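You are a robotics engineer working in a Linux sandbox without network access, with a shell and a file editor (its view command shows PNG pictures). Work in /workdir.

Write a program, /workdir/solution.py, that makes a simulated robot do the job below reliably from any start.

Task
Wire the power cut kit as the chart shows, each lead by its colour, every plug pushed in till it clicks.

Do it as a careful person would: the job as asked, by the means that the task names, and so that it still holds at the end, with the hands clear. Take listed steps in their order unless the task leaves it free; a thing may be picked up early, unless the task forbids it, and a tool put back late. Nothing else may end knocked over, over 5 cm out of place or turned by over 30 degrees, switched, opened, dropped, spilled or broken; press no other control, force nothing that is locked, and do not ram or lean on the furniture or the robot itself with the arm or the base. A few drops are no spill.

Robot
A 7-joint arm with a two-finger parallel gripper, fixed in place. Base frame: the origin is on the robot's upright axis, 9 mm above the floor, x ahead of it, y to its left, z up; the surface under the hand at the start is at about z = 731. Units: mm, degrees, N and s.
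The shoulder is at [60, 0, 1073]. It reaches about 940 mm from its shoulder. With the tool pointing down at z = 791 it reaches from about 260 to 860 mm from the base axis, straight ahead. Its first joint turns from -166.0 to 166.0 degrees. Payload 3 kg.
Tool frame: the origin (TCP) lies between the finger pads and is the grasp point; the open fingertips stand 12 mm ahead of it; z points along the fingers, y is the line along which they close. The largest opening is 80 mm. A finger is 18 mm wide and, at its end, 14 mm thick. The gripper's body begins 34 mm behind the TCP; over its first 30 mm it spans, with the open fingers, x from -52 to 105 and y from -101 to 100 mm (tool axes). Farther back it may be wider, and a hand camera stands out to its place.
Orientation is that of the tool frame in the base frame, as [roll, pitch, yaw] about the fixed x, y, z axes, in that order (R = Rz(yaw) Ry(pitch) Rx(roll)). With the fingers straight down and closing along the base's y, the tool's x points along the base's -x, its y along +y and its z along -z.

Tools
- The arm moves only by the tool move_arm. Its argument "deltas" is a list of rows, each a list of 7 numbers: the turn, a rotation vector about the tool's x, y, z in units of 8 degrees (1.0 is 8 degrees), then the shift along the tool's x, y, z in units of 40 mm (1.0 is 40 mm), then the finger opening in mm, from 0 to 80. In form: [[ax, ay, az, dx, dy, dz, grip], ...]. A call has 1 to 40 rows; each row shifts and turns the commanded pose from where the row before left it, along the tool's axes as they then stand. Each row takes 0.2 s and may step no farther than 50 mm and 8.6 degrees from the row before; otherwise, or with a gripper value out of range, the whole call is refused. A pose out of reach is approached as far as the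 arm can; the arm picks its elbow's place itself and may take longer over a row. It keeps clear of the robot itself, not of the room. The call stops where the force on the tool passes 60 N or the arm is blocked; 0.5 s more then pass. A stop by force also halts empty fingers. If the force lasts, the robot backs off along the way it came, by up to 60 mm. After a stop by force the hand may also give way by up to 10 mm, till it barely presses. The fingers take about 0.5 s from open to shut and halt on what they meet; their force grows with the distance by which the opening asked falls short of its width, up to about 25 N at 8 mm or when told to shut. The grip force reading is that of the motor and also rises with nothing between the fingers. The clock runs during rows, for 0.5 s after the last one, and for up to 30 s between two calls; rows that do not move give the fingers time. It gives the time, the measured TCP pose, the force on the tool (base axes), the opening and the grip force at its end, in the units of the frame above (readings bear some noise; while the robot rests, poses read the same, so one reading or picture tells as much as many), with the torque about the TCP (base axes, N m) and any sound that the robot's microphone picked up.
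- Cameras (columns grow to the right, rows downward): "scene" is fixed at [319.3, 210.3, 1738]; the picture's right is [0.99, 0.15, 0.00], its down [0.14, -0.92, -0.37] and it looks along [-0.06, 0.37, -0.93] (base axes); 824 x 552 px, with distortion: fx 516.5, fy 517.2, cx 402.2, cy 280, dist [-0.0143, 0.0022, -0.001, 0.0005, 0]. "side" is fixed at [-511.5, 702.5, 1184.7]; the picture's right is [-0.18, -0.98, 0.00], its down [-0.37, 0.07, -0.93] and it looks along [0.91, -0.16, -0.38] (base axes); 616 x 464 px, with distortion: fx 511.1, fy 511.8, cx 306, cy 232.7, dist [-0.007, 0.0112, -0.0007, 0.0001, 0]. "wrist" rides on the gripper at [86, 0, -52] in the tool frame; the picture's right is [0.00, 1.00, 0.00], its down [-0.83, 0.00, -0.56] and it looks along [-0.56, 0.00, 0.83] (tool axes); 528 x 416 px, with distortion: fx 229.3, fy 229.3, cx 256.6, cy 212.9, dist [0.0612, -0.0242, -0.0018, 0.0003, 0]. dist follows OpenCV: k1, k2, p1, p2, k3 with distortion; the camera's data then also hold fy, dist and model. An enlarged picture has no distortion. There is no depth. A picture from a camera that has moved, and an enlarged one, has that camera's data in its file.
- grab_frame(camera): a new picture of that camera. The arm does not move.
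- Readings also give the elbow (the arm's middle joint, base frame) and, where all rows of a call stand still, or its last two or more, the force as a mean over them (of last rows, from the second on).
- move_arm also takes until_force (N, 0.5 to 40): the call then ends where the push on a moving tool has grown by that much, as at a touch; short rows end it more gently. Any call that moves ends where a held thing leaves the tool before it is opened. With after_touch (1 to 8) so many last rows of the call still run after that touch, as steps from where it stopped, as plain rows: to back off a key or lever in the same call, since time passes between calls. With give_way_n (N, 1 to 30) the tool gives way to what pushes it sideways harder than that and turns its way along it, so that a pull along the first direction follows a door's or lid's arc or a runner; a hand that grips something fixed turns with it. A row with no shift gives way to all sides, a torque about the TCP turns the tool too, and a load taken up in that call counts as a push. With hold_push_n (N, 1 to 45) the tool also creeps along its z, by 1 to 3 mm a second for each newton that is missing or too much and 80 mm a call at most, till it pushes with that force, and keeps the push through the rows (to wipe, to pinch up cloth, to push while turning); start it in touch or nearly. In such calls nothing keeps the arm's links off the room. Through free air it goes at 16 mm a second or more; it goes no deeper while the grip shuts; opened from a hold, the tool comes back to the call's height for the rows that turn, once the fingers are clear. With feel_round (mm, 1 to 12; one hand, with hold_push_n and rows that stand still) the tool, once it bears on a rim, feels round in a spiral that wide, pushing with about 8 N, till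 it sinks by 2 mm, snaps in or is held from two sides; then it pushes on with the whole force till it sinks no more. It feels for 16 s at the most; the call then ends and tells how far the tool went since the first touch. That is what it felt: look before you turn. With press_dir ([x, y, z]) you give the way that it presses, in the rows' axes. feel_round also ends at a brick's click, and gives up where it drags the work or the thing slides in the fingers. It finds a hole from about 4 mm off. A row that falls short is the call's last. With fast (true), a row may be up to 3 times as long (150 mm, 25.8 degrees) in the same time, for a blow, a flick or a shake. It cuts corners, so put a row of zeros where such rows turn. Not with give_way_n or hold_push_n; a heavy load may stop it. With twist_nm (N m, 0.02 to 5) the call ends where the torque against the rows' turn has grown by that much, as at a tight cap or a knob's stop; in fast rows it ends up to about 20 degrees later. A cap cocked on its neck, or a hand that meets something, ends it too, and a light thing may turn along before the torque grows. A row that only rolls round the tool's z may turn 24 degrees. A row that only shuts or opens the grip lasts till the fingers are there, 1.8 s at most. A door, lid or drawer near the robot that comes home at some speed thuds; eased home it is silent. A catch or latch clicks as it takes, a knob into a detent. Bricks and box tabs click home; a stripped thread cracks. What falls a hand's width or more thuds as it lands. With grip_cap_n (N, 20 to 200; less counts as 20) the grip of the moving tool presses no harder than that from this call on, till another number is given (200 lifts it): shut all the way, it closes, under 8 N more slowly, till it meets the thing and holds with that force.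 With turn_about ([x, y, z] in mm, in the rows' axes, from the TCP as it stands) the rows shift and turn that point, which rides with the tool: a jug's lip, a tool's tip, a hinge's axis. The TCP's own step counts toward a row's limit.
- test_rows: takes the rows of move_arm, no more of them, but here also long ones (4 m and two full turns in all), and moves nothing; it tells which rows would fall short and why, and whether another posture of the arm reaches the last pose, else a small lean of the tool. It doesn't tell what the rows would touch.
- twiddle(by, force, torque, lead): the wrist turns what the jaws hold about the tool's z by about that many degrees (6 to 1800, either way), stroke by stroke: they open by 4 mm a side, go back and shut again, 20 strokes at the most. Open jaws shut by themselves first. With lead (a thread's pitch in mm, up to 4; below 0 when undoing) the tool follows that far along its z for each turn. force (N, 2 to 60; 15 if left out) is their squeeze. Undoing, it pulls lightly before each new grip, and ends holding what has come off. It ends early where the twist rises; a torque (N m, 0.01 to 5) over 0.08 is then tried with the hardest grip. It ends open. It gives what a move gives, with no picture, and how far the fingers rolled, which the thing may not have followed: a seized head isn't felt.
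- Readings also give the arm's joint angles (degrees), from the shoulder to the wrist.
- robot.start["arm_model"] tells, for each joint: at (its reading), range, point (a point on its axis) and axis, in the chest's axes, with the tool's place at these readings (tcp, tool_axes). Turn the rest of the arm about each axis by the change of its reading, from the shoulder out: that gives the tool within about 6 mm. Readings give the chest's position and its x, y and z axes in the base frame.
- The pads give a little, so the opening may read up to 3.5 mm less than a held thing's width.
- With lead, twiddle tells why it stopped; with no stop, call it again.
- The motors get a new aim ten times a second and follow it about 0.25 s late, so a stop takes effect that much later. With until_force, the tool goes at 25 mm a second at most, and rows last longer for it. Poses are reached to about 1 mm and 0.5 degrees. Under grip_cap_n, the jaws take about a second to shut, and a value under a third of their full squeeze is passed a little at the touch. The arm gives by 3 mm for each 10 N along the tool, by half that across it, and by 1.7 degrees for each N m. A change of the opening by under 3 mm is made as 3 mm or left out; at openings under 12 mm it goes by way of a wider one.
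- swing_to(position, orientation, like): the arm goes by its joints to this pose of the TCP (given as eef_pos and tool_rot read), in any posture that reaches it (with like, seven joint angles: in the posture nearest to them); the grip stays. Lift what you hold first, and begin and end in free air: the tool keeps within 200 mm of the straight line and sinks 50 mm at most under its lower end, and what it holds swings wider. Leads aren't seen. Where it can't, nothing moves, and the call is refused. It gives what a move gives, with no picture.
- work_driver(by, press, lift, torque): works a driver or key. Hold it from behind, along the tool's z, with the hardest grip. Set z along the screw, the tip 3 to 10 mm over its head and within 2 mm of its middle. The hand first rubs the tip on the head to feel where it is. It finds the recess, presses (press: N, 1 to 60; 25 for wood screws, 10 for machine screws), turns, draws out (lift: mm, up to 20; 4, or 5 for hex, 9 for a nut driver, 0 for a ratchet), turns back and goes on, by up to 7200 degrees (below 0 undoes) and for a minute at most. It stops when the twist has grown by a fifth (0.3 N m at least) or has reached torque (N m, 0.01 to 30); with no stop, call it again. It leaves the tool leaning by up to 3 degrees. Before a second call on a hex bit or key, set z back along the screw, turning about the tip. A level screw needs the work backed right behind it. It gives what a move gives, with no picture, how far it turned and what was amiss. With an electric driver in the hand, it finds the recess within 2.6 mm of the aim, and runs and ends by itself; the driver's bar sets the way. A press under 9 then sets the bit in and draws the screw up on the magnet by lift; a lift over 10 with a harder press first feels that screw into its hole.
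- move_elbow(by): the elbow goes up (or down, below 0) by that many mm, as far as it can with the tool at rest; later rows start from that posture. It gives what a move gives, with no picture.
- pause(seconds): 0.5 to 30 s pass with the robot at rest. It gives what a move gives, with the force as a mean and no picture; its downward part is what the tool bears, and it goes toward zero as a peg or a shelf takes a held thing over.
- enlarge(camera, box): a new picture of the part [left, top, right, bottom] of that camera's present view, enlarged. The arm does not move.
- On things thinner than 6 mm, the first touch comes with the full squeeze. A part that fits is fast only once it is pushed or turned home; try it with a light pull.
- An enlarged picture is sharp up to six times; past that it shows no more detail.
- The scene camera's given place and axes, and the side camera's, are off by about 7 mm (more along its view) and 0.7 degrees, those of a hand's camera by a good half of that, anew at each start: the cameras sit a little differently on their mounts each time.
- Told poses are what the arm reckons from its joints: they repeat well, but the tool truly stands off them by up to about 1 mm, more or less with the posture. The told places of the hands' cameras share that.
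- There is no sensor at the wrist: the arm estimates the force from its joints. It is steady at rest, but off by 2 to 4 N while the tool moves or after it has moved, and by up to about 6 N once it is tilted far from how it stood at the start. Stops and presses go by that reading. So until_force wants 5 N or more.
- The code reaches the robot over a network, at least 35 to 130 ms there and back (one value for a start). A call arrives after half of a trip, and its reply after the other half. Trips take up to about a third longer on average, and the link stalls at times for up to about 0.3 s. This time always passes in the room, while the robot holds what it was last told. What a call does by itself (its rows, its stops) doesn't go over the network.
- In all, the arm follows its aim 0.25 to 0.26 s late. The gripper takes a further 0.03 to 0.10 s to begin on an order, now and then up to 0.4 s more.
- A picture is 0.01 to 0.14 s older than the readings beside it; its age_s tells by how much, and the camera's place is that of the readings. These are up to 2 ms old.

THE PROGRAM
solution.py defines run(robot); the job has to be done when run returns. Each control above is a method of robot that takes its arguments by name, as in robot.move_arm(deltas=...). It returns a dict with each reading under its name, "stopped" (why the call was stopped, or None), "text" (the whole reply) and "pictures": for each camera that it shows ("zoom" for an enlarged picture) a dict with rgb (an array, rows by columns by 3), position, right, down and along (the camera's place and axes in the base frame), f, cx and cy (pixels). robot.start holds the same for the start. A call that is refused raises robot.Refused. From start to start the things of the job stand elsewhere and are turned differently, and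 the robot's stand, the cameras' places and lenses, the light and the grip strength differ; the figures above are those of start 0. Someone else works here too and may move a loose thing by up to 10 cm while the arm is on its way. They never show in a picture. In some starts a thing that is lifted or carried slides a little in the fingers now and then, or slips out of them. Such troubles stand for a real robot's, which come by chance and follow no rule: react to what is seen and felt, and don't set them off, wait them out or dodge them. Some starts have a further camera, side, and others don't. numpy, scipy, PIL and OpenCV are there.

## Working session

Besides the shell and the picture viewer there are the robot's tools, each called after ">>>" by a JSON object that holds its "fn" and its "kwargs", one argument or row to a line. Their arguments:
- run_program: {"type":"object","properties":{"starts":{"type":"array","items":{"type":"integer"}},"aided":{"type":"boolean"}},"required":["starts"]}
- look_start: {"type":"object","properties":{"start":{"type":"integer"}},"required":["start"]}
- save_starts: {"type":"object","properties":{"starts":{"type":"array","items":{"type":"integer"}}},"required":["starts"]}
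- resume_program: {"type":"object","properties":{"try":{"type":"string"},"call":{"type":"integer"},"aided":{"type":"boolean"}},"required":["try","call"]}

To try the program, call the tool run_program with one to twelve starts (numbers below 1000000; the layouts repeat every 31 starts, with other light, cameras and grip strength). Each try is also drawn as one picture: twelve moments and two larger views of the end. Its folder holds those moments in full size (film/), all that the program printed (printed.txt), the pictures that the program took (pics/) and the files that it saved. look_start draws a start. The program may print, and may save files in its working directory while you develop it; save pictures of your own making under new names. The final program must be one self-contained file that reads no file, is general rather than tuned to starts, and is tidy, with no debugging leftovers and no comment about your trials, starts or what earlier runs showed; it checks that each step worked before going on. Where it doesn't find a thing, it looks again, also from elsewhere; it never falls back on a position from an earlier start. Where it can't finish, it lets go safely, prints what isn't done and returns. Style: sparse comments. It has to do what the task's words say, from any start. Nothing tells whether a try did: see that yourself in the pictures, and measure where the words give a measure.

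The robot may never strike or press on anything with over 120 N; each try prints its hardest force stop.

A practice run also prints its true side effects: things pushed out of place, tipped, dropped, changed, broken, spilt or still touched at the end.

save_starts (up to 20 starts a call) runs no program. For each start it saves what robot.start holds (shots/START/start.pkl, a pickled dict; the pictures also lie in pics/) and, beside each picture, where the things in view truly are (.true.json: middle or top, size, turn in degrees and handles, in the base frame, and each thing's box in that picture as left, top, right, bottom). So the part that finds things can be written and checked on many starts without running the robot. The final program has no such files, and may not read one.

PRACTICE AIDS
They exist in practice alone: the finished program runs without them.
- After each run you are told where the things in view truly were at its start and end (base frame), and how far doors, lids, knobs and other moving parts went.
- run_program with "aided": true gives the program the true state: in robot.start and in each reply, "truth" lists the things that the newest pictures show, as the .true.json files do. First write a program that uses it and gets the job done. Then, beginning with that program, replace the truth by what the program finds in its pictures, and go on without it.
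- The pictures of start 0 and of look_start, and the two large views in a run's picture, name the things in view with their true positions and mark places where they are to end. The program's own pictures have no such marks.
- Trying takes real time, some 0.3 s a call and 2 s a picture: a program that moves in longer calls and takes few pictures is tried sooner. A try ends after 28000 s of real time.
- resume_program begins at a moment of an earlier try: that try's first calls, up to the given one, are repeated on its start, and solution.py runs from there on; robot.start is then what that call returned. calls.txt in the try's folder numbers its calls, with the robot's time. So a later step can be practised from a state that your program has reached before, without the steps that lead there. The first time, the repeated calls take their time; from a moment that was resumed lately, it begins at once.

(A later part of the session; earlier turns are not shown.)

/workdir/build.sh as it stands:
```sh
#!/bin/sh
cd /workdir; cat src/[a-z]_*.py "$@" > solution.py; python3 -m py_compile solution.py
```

>>> {"fn": "run_program", "kwargs": {
  "starts": [453,484,515,546]
}}

```text
start 453: the program ran to its end; ended at 1617 s after 1051 calls; force stops 0; side effects: none; picture: runs/052_start453/film.png
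truly, at the start (base frame, mm): yellow lead middle [335.0, 359.0, 750.0]; yellow plug middle [355.0, 436.0, 752.0], turned -58.0 degrees; yellow plug middle [460.0, 381.0, 752.0], turned -73.0 degrees; red lead middle [169.0, 655.0, 748.0]; red plug middle [198.0, 788.0, 751.0], turned -43.0 degrees; red plug middle [290.0, 603.0, 751.0], turned -79.0 degrees; white lead middle [506.0, 226.0, 748.0]; white plug middle [515.0, 308.0, 751.0], turned -48.0 degrees; white plug middle [556.0, 309.0, 751.0], turned 11.0 degrees; blue lead middle [329.0, 374.0, 749.0]; blue plug middle [399.0, 464.0, 751.0], turned -68.0 degrees; blue plug middle [433.0, 347.0, 752.0], turned -70.0 degrees; green lead middle [641.0, 98.0, 748.0]; green plug middle [603.0, 201.0, 751.0], turned 0.0 degrees; green plug middle [699.0, 181.0, 752.0], turned -2.0 degrees
truly, at the end (base frame, mm): yellow lead middle [309.0, 567.0, 770.0]; yellow plug middle [304.0, 701.0, 783.0], turned -51.0 degrees; yellow plug middle [432.0, 537.0, 783.0], turned -52.0 degrees; red lead middle [344.0, 503.0, 764.0]; red plug middle [370.0, 613.0, 783.0], turned -50.0 degrees; red plug middle [457.0, 506.0, 783.0], turned -51.0 degrees; white lead middle [461.0, 361.0, 764.0]; white plug middle [482.0, 475.0, 783.0], turned -51.0 degrees; white plug middle [580.0, 353.0, 783.0], turned -51.0 degrees; blue lead middle [498.0, 322.0, 768.0]; blue plug middle [506.0, 444.0, 784.0], turned -51.0 degrees; blue plug middle [622.0, 299.0, 783.0], turned -52.0 degrees; green lead middle [543.0, 273.0, 771.0]; green plug middle [531.0, 412.0, 783.0], turned -47.0 degrees; green plug middle [672.0, 226.0, 788.0], turned -54.0 degrees
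All ten plugs have clicked home.

start 484: the program ran to its end; ended at 1168 s after 748 calls; force stops 0; side effects: none; picture: runs/052_start484/film.png
truly, at the start (base frame, mm): yellow lead middle [334.0, 359.0, 750.0]; yellow plug middle [354.0, 434.0, 752.0], turned -60.0 degrees; yellow plug middle [459.0, 380.0, 752.0], turned -73.0 degrees; red lead middle [169.0, 655.0, 748.0]; red plug middle [198.0, 788.0, 751.0], turned -42.0 degrees; red plug middle [290.0, 604.0, 751.0], turned -79.0 degrees; white lead middle [506.0, 227.0, 748.0]; white plug middle [514.0, 308.0, 751.0], turned -49.0 degrees; white plug middle [557.0, 310.0, 751.0], turned 11.0 degrees; blue lead middle [328.0, 374.0, 749.0]; blue plug middle [398.0, 464.0, 751.0], turned -67.0 degrees; blue plug middle [432.0, 347.0, 752.0], turned -70.0 degrees; green lead middle [641.0, 98.0, 748.0]; green plug middle [603.0, 201.0, 751.0], turned 0.0 degrees; green plug middle [700.0, 181.0, 752.0], turned -2.0 degrees
truly, at the end (base frame, mm): yellow lead middle [316.0, 567.0, 773.0]; yellow plug middle [304.0, 700.0, 783.0], turned -51.0 degrees; yellow plug middle [432.0, 537.0, 784.0], turned -51.0 degrees; red lead middle [344.0, 504.0, 763.0]; red plug middle [370.0, 614.0, 783.0], turned -51.0 degrees; red plug middle [457.0, 506.0, 783.0], turned -51.0 degrees; white lead middle [461.0, 361.0, 765.0]; white plug middle [481.0, 475.0, 783.0], turned -51.0 degrees; white plug middle [580.0, 353.0, 783.0], turned -51.0 degrees; blue lead middle [497.0, 320.0, 770.0]; blue plug middle [506.0, 444.0, 783.0], turned -51.0 degrees; blue plug middle [623.0, 299.0, 783.0], turned -51.0 degrees; green lead middle [542.0, 275.0, 773.0]; green plug middle [531.0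, 413.0, 783.0], turned -51.0 degrees; green plug middle [672.0, 226.0, 788.0], turned -53.0 degrees
All ten plugs have clicked home.

start 515: the program ran to its end; ended at 1256 s after 813 calls; force stops 0; side effects: none; picture: runs/052_start515/film.png
truly, at the start (base frame, mm): yellow lead middle [333.0, 358.0, 750.0]; yellow plug middle [353.0, 429.0, 752.0], turned -64.0 degrees; yellow plug middle [459.0, 379.0, 752.0], turned -74.0 degrees; red lead middle [169.0, 655.0, 748.0]; red plug middle [198.0, 788.0, 751.0], turned -43.0 degrees; red plug middle [290.0, 603.0, 751.0], turned -78.0 degrees; white lead middle [506.0, 227.0, 748.0]; white plug middle [515.0, 307.0, 751.0], turned -50.0 degrees; white plug middle [556.0, 309.0, 751.0], turned 12.0 degrees; blue lead middle [328.0, 373.0, 749.0]; blue plug middle [398.0, 464.0, 751.0], turned -67.0 degrees; blue plug middle [432.0, 347.0, 752.0], turned -70.0 degrees; green lead middle [639.0, 98.0, 748.0]; green plug middle [602.0, 201.0, 751.0], turned -1.0 degrees; green plug middle [700.0, 182.0, 752.0], turned -4.0 degrees
truly, at the end (base frame, mm): yellow lead middle [314.0, 566.0, 783.0]; yellow plug middle [303.0, 700.0, 783.0], turned -51.0 degrees; yellow plug middle [432.0, 537.0, 783.0], turned -52.0 degrees; red lead middle [340.0, 511.0, 767.0]; red plug middle [370.0, 614.0, 783.0], turned -51.0 degrees; red plug middle [456.0, 506.0, 783.0], turned -53.0 degrees; white lead middle [461.0, 361.0, 764.0]; white plug middle [482.0, 475.0, 783.0], turned -51.0 degrees; white plug middle [580.0, 353.0, 783.0], turned -51.0 degrees; blue lead middle [494.0, 331.0, 769.0]; blue plug middle [506.0, 443.0, 784.0], turned -51.0 degrees; blue plug middle [623.0,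 298.0, 783.0], turned -51.0 degrees; green lead middle [543.0, 274.0, 771.0]; green plug middle [531.0, 412.0, 783.0], turned -50.0 degrees; green plug middle [671.0, 226.0, 788.0], turned -55.0 degrees
All ten plugs have clicked home.

start 546: the program ran to its end; ended at 1285 s after 822 calls; force stops 0; side effects: none; picture: runs/052_start546/film.png
truly, at the start (base frame, mm): yellow lead middle [335.0, 359.0, 750.0]; yellow plug middle [354.0, 435.0, 752.0], turned -59.0 degrees; yellow plug middle [460.0, 380.0, 752.0], turned -73.0 degrees; red lead middle [169.0, 655.0, 748.0]; red plug middle [198.0, 788.0, 751.0], turned -42.0 degrees; red plug middle [290.0, 604.0, 751.0], turned -79.0 degrees; white lead middle [506.0, 227.0, 748.0]; white plug middle [514.0, 308.0, 751.0], turned -49.0 degrees; white plug middle [556.0, 309.0, 751.0], turned 11.0 degrees; blue lead middle [329.0, 374.0, 749.0]; blue plug middle [399.0, 464.0, 751.0], turned -68.0 degrees; blue plug middle [433.0, 348.0, 752.0], turned -69.0 degrees; green lead middle [640.0, 98.0, 748.0]; green plug middle [603.0, 201.0, 751.0], turned -1.0 degrees; green plug middle [700.0, 181.0, 752.0], turned -4.0 degrees
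truly, at the end (base frame, mm): yellow lead middle [307.0, 568.0, 768.0]; yellow plug middle [304.0, 700.0, 783.0], turned -50.0 degrees; yellow plug middle [431.0, 537.0, 783.0], turned -53.0 degrees; red lead middle [338.0, 524.0, 766.0]; red plug middle [370.0, 614.0, 783.0], turned -51.0 degrees; red plug middle [457.0, 506.0, 783.0], turned -51.0 degrees; white lead middle [461.0, 361.0, 764.0]; white plug middle [482.0, 475.0, 783.0], turned -51.0 degrees; white plug middle [580.0, 353.0, 783.0], turned -51.0 degrees; blue lead middle [493.0, 328.0, 772.0]; blue plug middle [506.0, 444.0, 784.0], turned -51.0 degrees; blue plug middle [623.0, 298.0, 783.0], turned -50.0 degrees; green lead middle [541.0, 276.0, 771.0]; green plug middle [531.0, 412.0, 783.0], turned -50.0 degrees; green plug middle [671.0, 226.0, 788.0], turned -55.0 degrees
All ten plugs have clicked home.
```

```bash
cd /workdir && ./build.sh && python3 v/unused.py | head -3; wc -l solution.py; python3 -c "import ast;ast.parse(open('solution.py').read())"; grep -n "open(\|imwrite\|np.save\|pickle\|truth" solution.py; cp solution.py v/final053.py
```

```text
unused []
attrs set()
long []
1393 solution.py
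```

>>> {"fn": "run_program", "kwargs": {
  "starts": [550,551,552,553,554,555,556,557,558,559,560,561]
}}

```text
start 550: the program ran to its end; ended at 759 s after 487 calls; force stops 0; side effects: none; picture: runs/053_start550/film.png
truly, at the start (base frame, mm): yellow lead middle [331.0, 470.0, 739.0]; yellow plug middle [292.0, 587.0, 742.0], turned -19.0 degrees; yellow plug middle [451.0, 511.0, 742.0], turned -34.0 degrees; red lead middle [82.0, 618.0, 734.0]; red plug middle [27.0, 738.0, 742.0], turned -2.0 degrees; red plug middle [178.0, 674.0, 742.0], turned -14.0 degrees; white lead middle [438.0, 416.0, 741.0]; white plug middle [425.0, 534.0, 742.0], turned -56.0 degrees; white plug middle [579.0, 408.0, 742.0], turned -65.0 degrees; blue lead middle [404.0, 476.0, 738.0]; blue plug middle [422.0, 587.0, 742.0], turned -43.0 degrees; blue plug middle [513.0, 503.0, 742.0], turned -43.0 degrees; green lead middle [627.0, 314.0, 738.0]; green plug middle [655.0, 410.0, 742.0], turned -65.0 degrees; green plug middle [726.0, 350.0, 742.0], turned -32.0 degrees
truly, at the end (base frame, mm): yellow lead middle [288.0, 659.0, 759.0]; yellow plug middle [260.0, 786.0, 775.0], turned -38.0 degrees; yellow plug middle [419.0, 661.0, 775.0], turned -38.0 degrees; red lead middle [341.0, 607.0, 758.0]; red plug middle [344.0, 720.0, 775.0], turned -39.0 degrees; red plug middle [451.0, 635.0, 775.0], turned -38.0 degrees; white lead middle [509.0, 484.0, 757.0]; white plug middle [484.0, 609.0, 775.0], turned -38.0 degrees; white plug middle [608.0, 513.0, 775.0], turned -38.0 degrees; blue lead middle [531.0, 466.0, 758.0]; blue plug middle [517.0, 584.0, 775.0], turned -38.0 degrees; blue plug middle [661.0, 471.0, 775.0], turned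 -39.0 degrees; green lead middle [593.0, 426.0, 765.0]; green plug middle [550.0, 558.0, 776.0], turned -38.0 degrees; green plug middle [730.0, 413.0, 776.0], turned -41.0 degrees
All ten plugs have clicked home.

start 551: the program ran to its end; ended at 803 s after 507 calls; force stops 0; side effects: none; picture: runs/053_start551/film.png
truly, at the start (base frame, mm): yellow lead middle [281.0, 449.0, 737.0]; yellow plug middle [351.0, 516.0, 737.0], turned -94.0 degrees; yellow plug middle [381.0, 421.0, 740.0], turned -66.0 degrees; red lead middle [101.0, 571.0, 734.0]; red plug middle [137.0, 700.0, 737.0], turned -36.0 degrees; red plug middle [212.0, 542.0, 737.0], turned -65.0 degrees; white lead middle [431.0, 282.0, 735.0]; white plug middle [513.0, 358.0, 737.0], turned -88.0 degrees; white plug middle [529.0, 238.0, 737.0], turned -75.0 degrees; blue lead middle [375.0, 387.0, 736.0]; blue plug middle [394.0, 497.0, 737.0], turned -43.0 degrees; blue plug middle [484.0, 411.0, 737.0], turned -43.0 degrees; green lead middle [451.0, 218.0, 734.0]; green plug middle [534.0, 292.0, 737.0], turned -82.0 degrees; green plug middle [550.0, 169.0, 737.0], turned -82.0 degrees
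truly, at the end (base frame, mm): yellow lead middle [298.0, 567.0, 751.0]; yellow plug middle [273.0, 697.0, 769.0], turned -45.0 degrees; yellow plug middle [420.0, 548.0, 769.0], turned -45.0 degrees; red lead middle [336.0, 507.0, 751.0]; red plug middle [350.0, 618.0, 769.0], turned -45.0 degrees; red plug middle [448.0, 520.0, 769.0], turned -45.0 degrees; white lead middle [472.0, 373.0, 750.0]; white plug middle [476.0, 492.0, 769.0], turned -44.0 degrees; white plug middle [587.0, 382.0, 769.0], turned -45.0 degrees; blue lead middle [512.0, 338.0, 756.0]; blue plug middle [504.0, 465.0, 769.0], turned -45.0 degrees; blue plug middle [637.0, 334.0, 769.0], turned -45.0 degrees; green lead middle [566.0, 301.0, 758.0]; green plug middle [532.0, 437.0, 769.0], turned -43.0 degrees; green plug middle [701.0, 268.0, 769.0], turned -46.0 degrees
the red plug has moved
All ten plugs have clicked home.

start 552: the program ran to its end; ended at 776 s after 482 calls; force stops 0; side effects: none; picture: runs/053_start552/film.png
truly, at the start (base frame, mm): yellow lead middle [312.0, 316.0, 737.0]; yellow plug middle [262.0, 434.0, 743.0], turned -18.0 degrees; yellow plug middle [440.0, 349.0, 743.0], turned -39.0 degrees; red lead middle [195.0, 579.0, 740.0]; red plug middle [152.0, 718.0, 743.0], turned 3.0 degrees; red plug middle [299.0, 597.0, 743.0], turned -13.0 degrees; white lead middle [505.0, 201.0, 740.0]; white plug middle [529.0, 313.0, 743.0], turned -47.0 degrees; white plug middle [604.0, 224.0, 743.0], turned -33.0 degrees; blue lead middle [340.0, 445.0, 740.0]; blue plug middle [367.0, 570.0, 743.0], turned -33.0 degrees; blue plug middle [436.0, 455.0, 743.0], turned -44.0 degrees; green lead middle [595.0, 87.0, 740.0];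 green plug middle [647.0, 139.0, 743.0], turned -89.0 degrees; green plug middle [712.0, 101.0, 744.0], turned -63.0 degrees
truly, at the end (base frame, mm): yellow lead middle [309.0, 534.0, 762.0]; yellow plug middle [289.0, 665.0, 775.0], turned -43.0 degrees; yellow plug middle [439.0, 519.0, 775.0], turned -44.0 degrees; red lead middle [351.0, 480.0, 756.0]; red plug middle [367.0, 588.0, 775.0], turned -43.0 degrees; red plug middle [467.0, 492.0, 775.0], turned -43.0 degrees; white lead middle [506.0, 339.0, 759.0]; white plug middle [496.0, 465.0, 775.0], turned -42.0 degrees; white plug middle [610.0, 357.0, 775.0], turned -43.0 degrees; blue lead middle [528.0, 322.0, 759.0]; blue plug middle [524.0, 438.0, 775.0], turned -44.0 degrees; blue plug middle [659.0, 310.0, 775.0], turned -44.0 degrees; green lead middle [584.0, 274.0, 767.0]; green plug middle [552.0, 411.0, 775.0], turned -43.0 degrees; green plug middle [719.0, 243.0, 779.0], turned -44.0 degrees
All ten plugs have clicked home.

start 553: the program ran to its end; ended at 1127 s after 767 calls; force stops 0; side effects: none; picture: runs/053_start553/film.png
truly, at the start (base frame, mm): yellow lead middle [361.0, 369.0, 742.0]; yellow plug middle [319.0, 475.0, 745.0], turned -13.0 degrees; yellow plug middle [453.0, 440.0, 744.0], turned -16.0 degrees; red lead middle [141.0, 585.0, 741.0]; red plug middle [140.0, 692.0, 744.0], turned -38.0 degrees; red plug middle [261.0, 618.0, 744.0], turned -53.0 degrees; white lead middle [496.0, 240.0, 742.0]; white plug middle [483.0, 346.0, 744.0], turned -22.0 degrees; white plug middle [576.0, 309.0, 744.0], turned -26.0 degrees; blue lead middle [298.0, 478.0, 741.0]; blue plug middle [370.0, 587.0, 744.0], turned -67.0 degrees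; blue plug middle [392.0, 438.0, 744.0], turned -73.0 degrees; green lead middle [576.0, 236.0, 741.0]; green plug middle [549.0, 345.0, 744.0], turned -20.0 degrees; green plug middle [666.0, 302.0, 744.0], turned -20.0 degrees
truly, at the end (base frame, mm): yellow lead middle [290.0, 565.0, 756.0]; yellow plug middle [257.0, 698.0, 776.0], turned -40.0 degrees; yellow plug middle [410.0, 561.0, 776.0], turned -42.0 degrees; red lead middle [323.0, 530.0, 759.0]; red plug middle [337.0, 625.0, 776.0], turned -42.0 degrees; red plug middle [440.0, 534.0, 777.0], turned -42.0 degrees; white lead middle [471.0, 391.0, 758.0]; white plug middle [470.0, 507.0, 776.0], turned -41.0 degrees; white plug middle [588.0, 404.0, 777.0], turned -41.0 degrees; blue lead middle [514.0, 356.0, 762.0]; blue plug middle [501.0, 481.0, 777.0], turned -41.0 degrees; blue plug middle [639.0, 358.0, 776.0], turned -41.0 degrees; green lead middle [568.0, 320.0, 765.0]; green plug middle [531.0, 454.0, 777.0], turned -41.0 degrees; green plug middle [703.0, 296.0, 779.0], turned -43.0 degrees
the fingers met something
the fingers met something
All ten plugs have clicked home.

start 554: the program ran to its end; ended at 846 s after 547 calls; force stops 0; side effects: none; picture: runs/053_start554/film.png
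truly, at the start (base frame, mm): yellow lead middle [174.0, 482.0, 758.0]; yellow plug middle [182.0, 592.0, 755.0], turned -49.0 degrees; yellow plug middle [265.0, 513.0, 755.0], turned -8.0 degrees; red lead middle [77.0, 563.0, 754.0]; red plug middle [61.0, 673.0, 755.0], turned -43.0 degrees; red plug middle [214.0, 580.0, 755.0], turned -61.0 degrees; white lead middle [349.0, 356.0, 754.0]; white plug middle [391.0, 456.0, 755.0], turned -55.0 degrees; white plug middle [457.0, 366.0, 755.0], turned -51.0 degrees; blue lead middle [333.0, 422.0, 752.0]; blue plug middle [381.0, 519.0, 755.0], turned -52.0 degrees; blue plug middle [423.0, 450.0, 755.0], turned -38.0 degrees; green lead middle [519.0, 223.0, 753.0]; green plug middle [504.0, 337.0, 755.0], turned -14.0 degrees; green plug middle [631.0, 262.0, 756.0], turned -42.0 degrees
truly, at the end (base frame, mm): yellow lead middle [226.0, 587.0, 773.0]; yellow plug middle [193.0, 713.0, 787.0], turned -37.0 degrees; yellow plug middle [357.0, 582.0, 787.0], turned -37.0 degrees; red lead middle [280.0, 529.0, 772.0]; red plug middle [278.0, 644.0, 787.0], turned -37.0 degrees; red plug middle [388.0, 559.0, 787.0], turned -37.0 degrees; white lead middle [428.0, 419.0, 769.0]; white plug middle [419.0, 535.0, 787.0], turned -37.0 degrees; white plug middle [544.0, 440.0, 787.0], turned -37.0 degrees; blue lead middle [473.0, 388.0, 774.0]; blue plug middle [450.0, 511.0, 787.0], turned -37.0 degrees; blue plug middle [599.0, 398.0, 787.0], turned -38.0 degrees; green lead middle [526.0, 357.0, 776.0]; green plug middle [481.0, 487.0, 787.0], turned -37.0 degrees; green plug middle [664.0, 339.0, 791.0], turned -40.0 degrees
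All ten plugs have clicked home.

start 555: the program ran to its end; ended at 865 s after 548 calls; force stops 0; side effects: none; picture: runs/053_start555/film.png
truly, at the start (base frame, mm): yellow lead middle [280.0, 538.0, 745.0]; yellow plug middle [244.0, 644.0, 747.0], turned -15.0 degrees; yellow plug middle [364.0, 612.0, 747.0], turned -15.0 degrees; red lead middle [23.0, 744.0, 744.0]; red plug middle [119.0, 750.0, 747.0], turned -116.0 degrees; red plug middle [108.0, 704.0, 747.0], turned -85.0 degrees; white lead middle [329.0, 441.0, 746.0]; white plug middle [294.0, 558.0, 748.0], turned -34.0 degrees; white plug middle [445.0, 480.0, 747.0], turned -20.0 degrees; blue lead middle [295.0, 538.0, 744.0]; blue plug middle [322.0, 652.0, 747.0], turned -46.0 degrees; blue plug middle [401.0, 554.0, 747.0], turned -42.0 degrees; green lead middle [566.0, 376.0, 744.0]; green plug middle [584.0, 465.0, 747.0], turned -55.0 degrees; green plug middle [686.0, 408.0, 747.0], turned -49.0 degrees
truly, at the end (base frame, mm): yellow lead middle [182.0, 705.0, 766.0]; yellow plug middle [143.0, 830.0, 781.0], turned -33.0 degrees; yellow plug middle [311.0, 718.0, 781.0], turned -34.0 degrees; red lead middle [240.0, 657.0, 760.0]; red plug middle [232.0, 770.0, 781.0], turned -33.0 degrees; red plug middle [346.0, 695.0, 781.0], turned -33.0 degrees; white lead middle [397.0, 554.0, 761.0]; white plug middle [380.0, 671.0, 781.0], turned -34.0 degrees; white plug middle [511.0, 585.0, 781.0], turned -33.0 degrees; blue lead middle [444.0, 526.0, 769.0]; blue plug middle [415.0, 649.0, 782.0], turned -34.0 degrees; blue plug middle [568.0, 548.0, 781.0], turned -34.0 degrees; green lead middle [503.0, 499.0, 769.0]; green plug middle [450.0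, 625.0, 781.0], turned -32.0 degrees; green plug middle [641.0, 496.0, 782.0], turned -35.0 degrees
All ten plugs have clicked home.

start 556: the program ran to its end; ended at 913 s after 587 calls; force stops 0; side effects: none; picture: runs/053_start556/film.png
truly, at the start (base frame, mm): yellow lead middle [273.0, 385.0, 736.0]; yellow plug middle [271.0, 485.0, 738.0], turned -42.0 degrees; yellow plug middle [370.0, 445.0, 738.0], turned -24.0 degrees; red lead middle [59.0, 577.0, 735.0]; red plug middle [84.0, 696.0, 738.0], turned -40.0 degrees; red plug middle [178.0, 571.0, 738.0], turned -74.0 degrees; white lead middle [506.0, 254.0, 736.0]; white plug middle [466.0, 335.0, 738.0], turned -23.0 degrees; white plug middle [596.0, 347.0, 738.0], turned -13.0 degrees; blue lead middle [357.0, 381.0, 735.0]; blue plug middle [365.0, 471.0, 738.0], turned -50.0 degrees; blue plug middle [449.0, 444.0, 738.0], turned -18.0 degrees; green lead middle [543.0, 263.0, 735.0]; green plug middle [495.0, 360.0, 738.0], turned -14.0 degrees; green plug middle [654.0, 333.0, 738.0], turned -35.0 degrees
truly, at the end (base frame, mm): yellow lead middle [239.0, 575.0, 755.0]; yellow plug middle [206.0, 700.0, 771.0], turned -36.0 degrees; yellow plug middle [368.0, 580.0, 772.0], turned -37.0 degrees; red lead middle [295.0, 523.0, 753.0]; red plug middle [292.0, 637.0, 772.0], turned -37.0 degrees; red plug middle [401.0, 555.0, 772.0], turned -37.0 degrees; white lead middle [452.0, 416.0, 753.0]; white plug middle [435.0, 530.0, 771.0], turned -37.0 degrees; white plug middle [561.0, 436.0, 771.0], turned -37.0 degrees; blue lead middle [489.0, 384.0, 755.0]; blue plug middle [468.0, 505.0, 772.0], turned -37.0 degrees; blue plug middle [615.0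, 395.0, 771.0], turned -37.0 degrees; green lead middle [552.0, 351.0, 757.0]; green plug middle [502.0, 479.0, 771.0], turned -35.0 degrees; green plug middle [690.0, 341.0, 770.0], turned -38.0 degrees
All ten plugs have clicked home.

start 557: the program ran to its end; ended at 1424 s after 993 calls; force stops 0; side effects: none; picture: runs/053_start557/film.png
truly, at the start (base frame, mm): yellow lead middle [149.0, 641.0, 735.0]; yellow plug middle [214.0, 716.0, 738.0], turned -102.0 degrees; yellow plug middle [258.0, 582.0, 738.0], turned -101.0 degrees; red lead middle [96.0, 609.0, 735.0]; red plug middle [106.0, 727.0, 738.0], turned -32.0 degrees; red plug middle [213.0, 625.0, 739.0], turned -55.0 degrees; white lead middle [437.0, 427.0, 737.0]; white plug middle [468.0, 541.0, 738.0], turned -52.0 degrees; white plug middle [556.0, 414.0, 738.0], turned -65.0 degrees; blue lead middle [414.0, 415.0, 736.0]; blue plug middle [452.0, 491.0, 739.0], turned -75.0 degrees; blue plug middle [530.0, 437.0, 738.0], turned -50.0 degrees; green lead middle [582.0, 211.0, 735.0]; green plug middle [568.0, 353.0, 738.0], turned -14.0 degrees; green plug middle [677.0, 214.0, 739.0], turned -7.0 degrees
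truly, at the end (base frame, mm): yellow lead middle [282.0, 652.0, 757.0]; yellow plug middle [270.0, 785.0, 770.0], turned -48.0 degrees; yellow plug middle [408.0, 630.0, 770.0], turned -48.0 degrees; red lead middle [321.0, 592.0, 750.0]; red plug middle [342.0, 703.0, 770.0], turned -48.0 degrees; red plug middle [434.0, 600.0, 770.0], turned -48.0 degrees; white lead middle [455.0, 474.0, 756.0]; white plug middle [461.0, 571.0, 771.0], turned -48.0 degrees; white plug middle [566.0, 454.0, 770.0], turned 101.0 degrees; blue lead middle [492.0, 439.0, 765.0]; blue plug middle [488.0, 541.0, 770.0], turned -48.0 degrees; blue plug middle [610.0, 400.0, 770.0], turned -46.0 degrees; green lead middle [530.0, 374.0, 766.0]; green plug middle [514.0, 511.0, 770.0], turned -46.0 degrees; green plug middle [665.0, 333.0, 776.0], turned -50.0 degrees
the lead caught on something
the lead caught on something
the fingers met something
the lead caught on something
the lead caught on something
the fingers met something
the lead caught on something
the lead caught on something
the lead caught on something
the fingers met something
the lead caught on something
the lead caught on something
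the lead caught on something
All ten plugs have clicked home.

start 558: the program ran to its end; ended at 1011 s after 633 calls; force stops 0; side effects: none; picture: runs/053_start558/film.png
truly, at the start (base frame, mm): yellow lead middle [209.0, 512.0, 733.0]; yellow plug middle [172.0, 587.0, 737.0], turned -23.0 degrees; yellow plug middle [275.0, 618.0, 737.0], turned -17.0 degrees; red lead middle [8.0, 711.0, 733.0]; red plug middle [27.0, 777.0, 737.0], turned -72.0 degrees; red plug middle [127.0, 762.0, 737.0], turned -48.0 degrees; white lead middle [377.0, 452.0, 736.0]; white plug middle [378.0, 553.0, 737.0], turned -30.0 degrees; white plug middle [468.0, 514.0, 737.0], turned -33.0 degrees; blue lead middle [361.0, 455.0, 735.0]; blue plug middle [294.0, 548.0, 737.0], turned 0.0 degrees; blue plug middle [451.0, 543.0, 737.0], turned -23.0 degrees; green lead middle [464.0, 336.0, 733.0]; green plug middle [497.0, 437.0, 737.0], turned -64.0 degrees; green plug middle [590.0, 321.0, 736.0], turned -68.0 degrees
truly, at the end (base frame, mm): yellow lead middle [192.0, 641.0, 754.0]; yellow plug middle [151.0, 765.0, 770.0], turned -33.0 degrees; yellow plug middle [320.0, 655.0, 770.0], turned -33.0 degrees; red lead middle [249.0, 594.0, 753.0]; red plug middle [241.0, 707.0, 770.0], turned -33.0 degrees; red plug middle [355.0, 632.0, 770.0], turned -33.0 degrees; white lead middle [408.0, 492.0, 754.0]; white plug middle [391.0, 610.0, 770.0], turned -33.0 degrees; white plug middle [522.0, 524.0, 770.0], turned -33.0 degrees; blue lead middle [461.0, 466.0, 750.0]; blue plug middle [426.0, 587.0, 770.0], turned -33.0 degrees; blue plug middle [579.0, 487.0, 771.0], turned -33.0 degrees; green lead middle [521.0, 441.0, 752.0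]; green plug middle [461.0, 564.0, 770.0], turned -32.0 degrees; green plug middle [658.0, 438.0, 768.0], turned -34.0 degrees
All ten plugs have clicked home.

start 559: the program ran to its end; ended at 850 s after 655 calls; force stops 0; side effects: none; picture: runs/053_start559/film.png
truly, at the start (base frame, mm): yellow lead middle [256.0, 537.0, 744.0]; yellow plug middle [248.0, 668.0, 747.0], turned -8.0 degrees; yellow plug middle [317.0, 575.0, 747.0], turned 3.0 degrees; red lead middle [26.0, 669.0, 744.0]; red plug middle [68.0, 774.0, 747.0], turned -52.0 degrees; red plug middle [108.0, 695.0, 747.0], turned -24.0 degrees; white lead middle [410.0, 423.0, 746.0]; white plug middle [451.0, 514.0, 747.0], turned -67.0 degrees; white plug middle [518.0, 437.0, 747.0], turned -41.0 degrees; blue lead middle [406.0, 469.0, 744.0]; blue plug middle [368.0, 574.0, 747.0], turned -14.0 degrees; blue plug middle [489.0, 543.0, 747.0], turned -14.0 degrees; green lead middle [725.0, 295.0, 744.0]; green plug middle [711.0, 386.0, 747.0], turned -42.0 degrees; green plug middle [838.0, 355.0, 748.0], turned -40.0 degrees
truly, at the end (base frame, mm): yellow lead middle [264.0, 673.0, 764.0]; yellow plug middle [228.0, 800.0, 779.0], turned -36.0 degrees; yellow plug middle [395.0, 673.0, 779.0], turned -37.0 degrees; red lead middle [317.0, 620.0, 762.0]; red plug middle [315.0, 733.0, 779.0], turned -36.0 degrees; red plug middle [426.0, 650.0, 779.0], turned -37.0 degrees; white lead middle [479.0, 510.0, 762.0]; white plug middle [458.0, 627.0, 779.0], turned -36.0 degrees; white plug middle [585.0, 535.0, 779.0], turned -36.0 degrees; blue lead middle [512.0, 485.0, 765.0]; blue plug middle [490.0, 604.0, 779.0], turned -37.0 degrees;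 blue plug middle [640.0, 494.0, 779.0], turned -37.0 degrees; green lead middle [571.0, 449.0, 771.0]; green plug middle [521.0, 581.0, 779.0], turned -35.0 degrees; green plug middle [708.0, 436.0, 784.0], turned -36.0 degrees
All ten plugs have clicked home.

start 560: the program ran to its end; ended at 785 s after 535 calls; force stops 0; side effects: none; picture: runs/053_start560/film.png
truly, at the start (base frame, mm): yellow lead middle [273.0, 599.0, 746.0]; yellow plug middle [253.0, 698.0, 749.0], turned -33.0 degrees; yellow plug middle [358.0, 668.0, 749.0], turned -5.0 degrees; red lead middle [31.0, 600.0, 735.0]; red plug middle [51.0, 729.0, 749.0], turned -19.0 degrees; red plug middle [130.0, 601.0, 751.0], turned -46.0 degrees; white lead middle [584.0, 409.0, 746.0]; white plug middle [639.0, 523.0, 749.0], turned -46.0 degrees; white plug middle [670.0, 411.0, 749.0], turned -40.0 degrees; blue lead middle [479.0, 412.0, 746.0]; blue plug middle [464.0, 521.0, 749.0], turned -10.0 degrees; blue plug middle [513.0, 480.0, 749.0], turned 21.0 degrees; green lead middle [739.0, 243.0, 746.0]; green plug middle [673.0, 306.0, 749.0], turned 20.0 degrees; green plug middle [737.0, 351.0, 749.0], turned 24.0 degrees
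truly, at the end (base frame, mm): yellow lead middle [265.0, 655.0, 765.0]; yellow plug middle [230.0, 780.0, 781.0], turned -35.0 degrees; yellow plug middle [397.0, 655.0, 781.0], turned -36.0 degrees; red lead middle [319.0, 603.0, 762.0]; red plug middle [317.0, 714.0, 781.0], turned -36.0 degrees; red plug middle [429.0, 632.0, 780.0], turned -36.0 degrees; white lead middle [474.0, 493.0, 765.0]; white plug middle [461.0, 609.0, 781.0], turned -36.0 degrees; white plug middle [589.0, 518.0, 781.0], turned -36.0 degrees; blue lead middle [519.0, 466.0, 763.0]; blue plug middle [493.0, 586.0, 781.0], turned -35.0 degrees; blue plug middle [644.0, 477.0, 781.0], turned -36.0 degrees; green lead middle [579.0, 435.0, 769.0]; green plug middle [525.0, 563.0, 781.0], turned -35.0 degrees; green plug middle [718.0, 422.0, 781.0], turned -37.0 degrees
All ten plugs have clicked home.

start 561: the program ran to its end; ended at 944 s after 602 calls; force stops 0; side effects: none; picture: runs/053_start561/film.png
truly, at the start (base frame, mm): yellow lead middle [434.0, 498.0, 735.0]; yellow plug middle [519.0, 570.0, 738.0], turned -83.0 degrees; yellow plug middle [533.0, 447.0, 738.0], turned -83.0 degrees; red lead middle [248.0, 720.0, 735.0]; red plug middle [326.0, 793.0, 738.0], turned -78.0 degrees; red plug middle [352.0, 693.0, 738.0], turned -77.0 degrees; white lead middle [609.0, 277.0, 735.0]; white plug middle [643.0, 382.0, 738.0], turned -46.0 degrees; white plug middle [704.0, 308.0, 738.0], turned -44.0 degrees; blue lead middle [495.0, 405.0, 736.0]; blue plug middle [486.0, 508.0, 738.0], turned -36.0 degrees; blue plug middle [617.0, 444.0, 738.0], turned -46.0 degrees; green lead middle [624.0, 269.0, 736.0]; green plug middle [727.0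, 330.0, 738.0], turned -112.0 degrees; green plug middle [697.0, 200.0, 739.0], turned -72.0 degrees
truly, at the end (base frame, mm): yellow lead middle [456.0, 609.0, 755.0]; yellow plug middle [466.0, 740.0, 770.0], turned -56.0 degrees; yellow plug middle [579.0, 567.0, 770.0], turned -56.0 degrees; red lead middle [489.0, 541.0, 752.0]; red plug middle [525.0, 649.0, 770.0], turned -56.0 degrees; red plug middle [601.0, 534.0, 770.0], turned -57.0 degrees; white lead middle [597.0, 382.0, 755.0]; white plug middle [623.0, 501.0, 770.0], turned -56.0 degrees; white plug middle [711.0, 370.0, 770.0], turned -56.0 degrees; blue lead middle [627.0, 345.0, 755.0]; blue plug middle [646.0, 467.0, 770.0], turned -56.0 degrees; blue plug middle [749.0, 313.0, 770.0], turned -57.0 degrees; green lead middle [669.0, 292.0, 757.0]; green plug middle [668.0, 433.0, 770.0], turned -56.0 degrees; green plug middle [791.0, 236.0, 775.0], turned -57.0 degrees
All ten plugs have clicked home.
```

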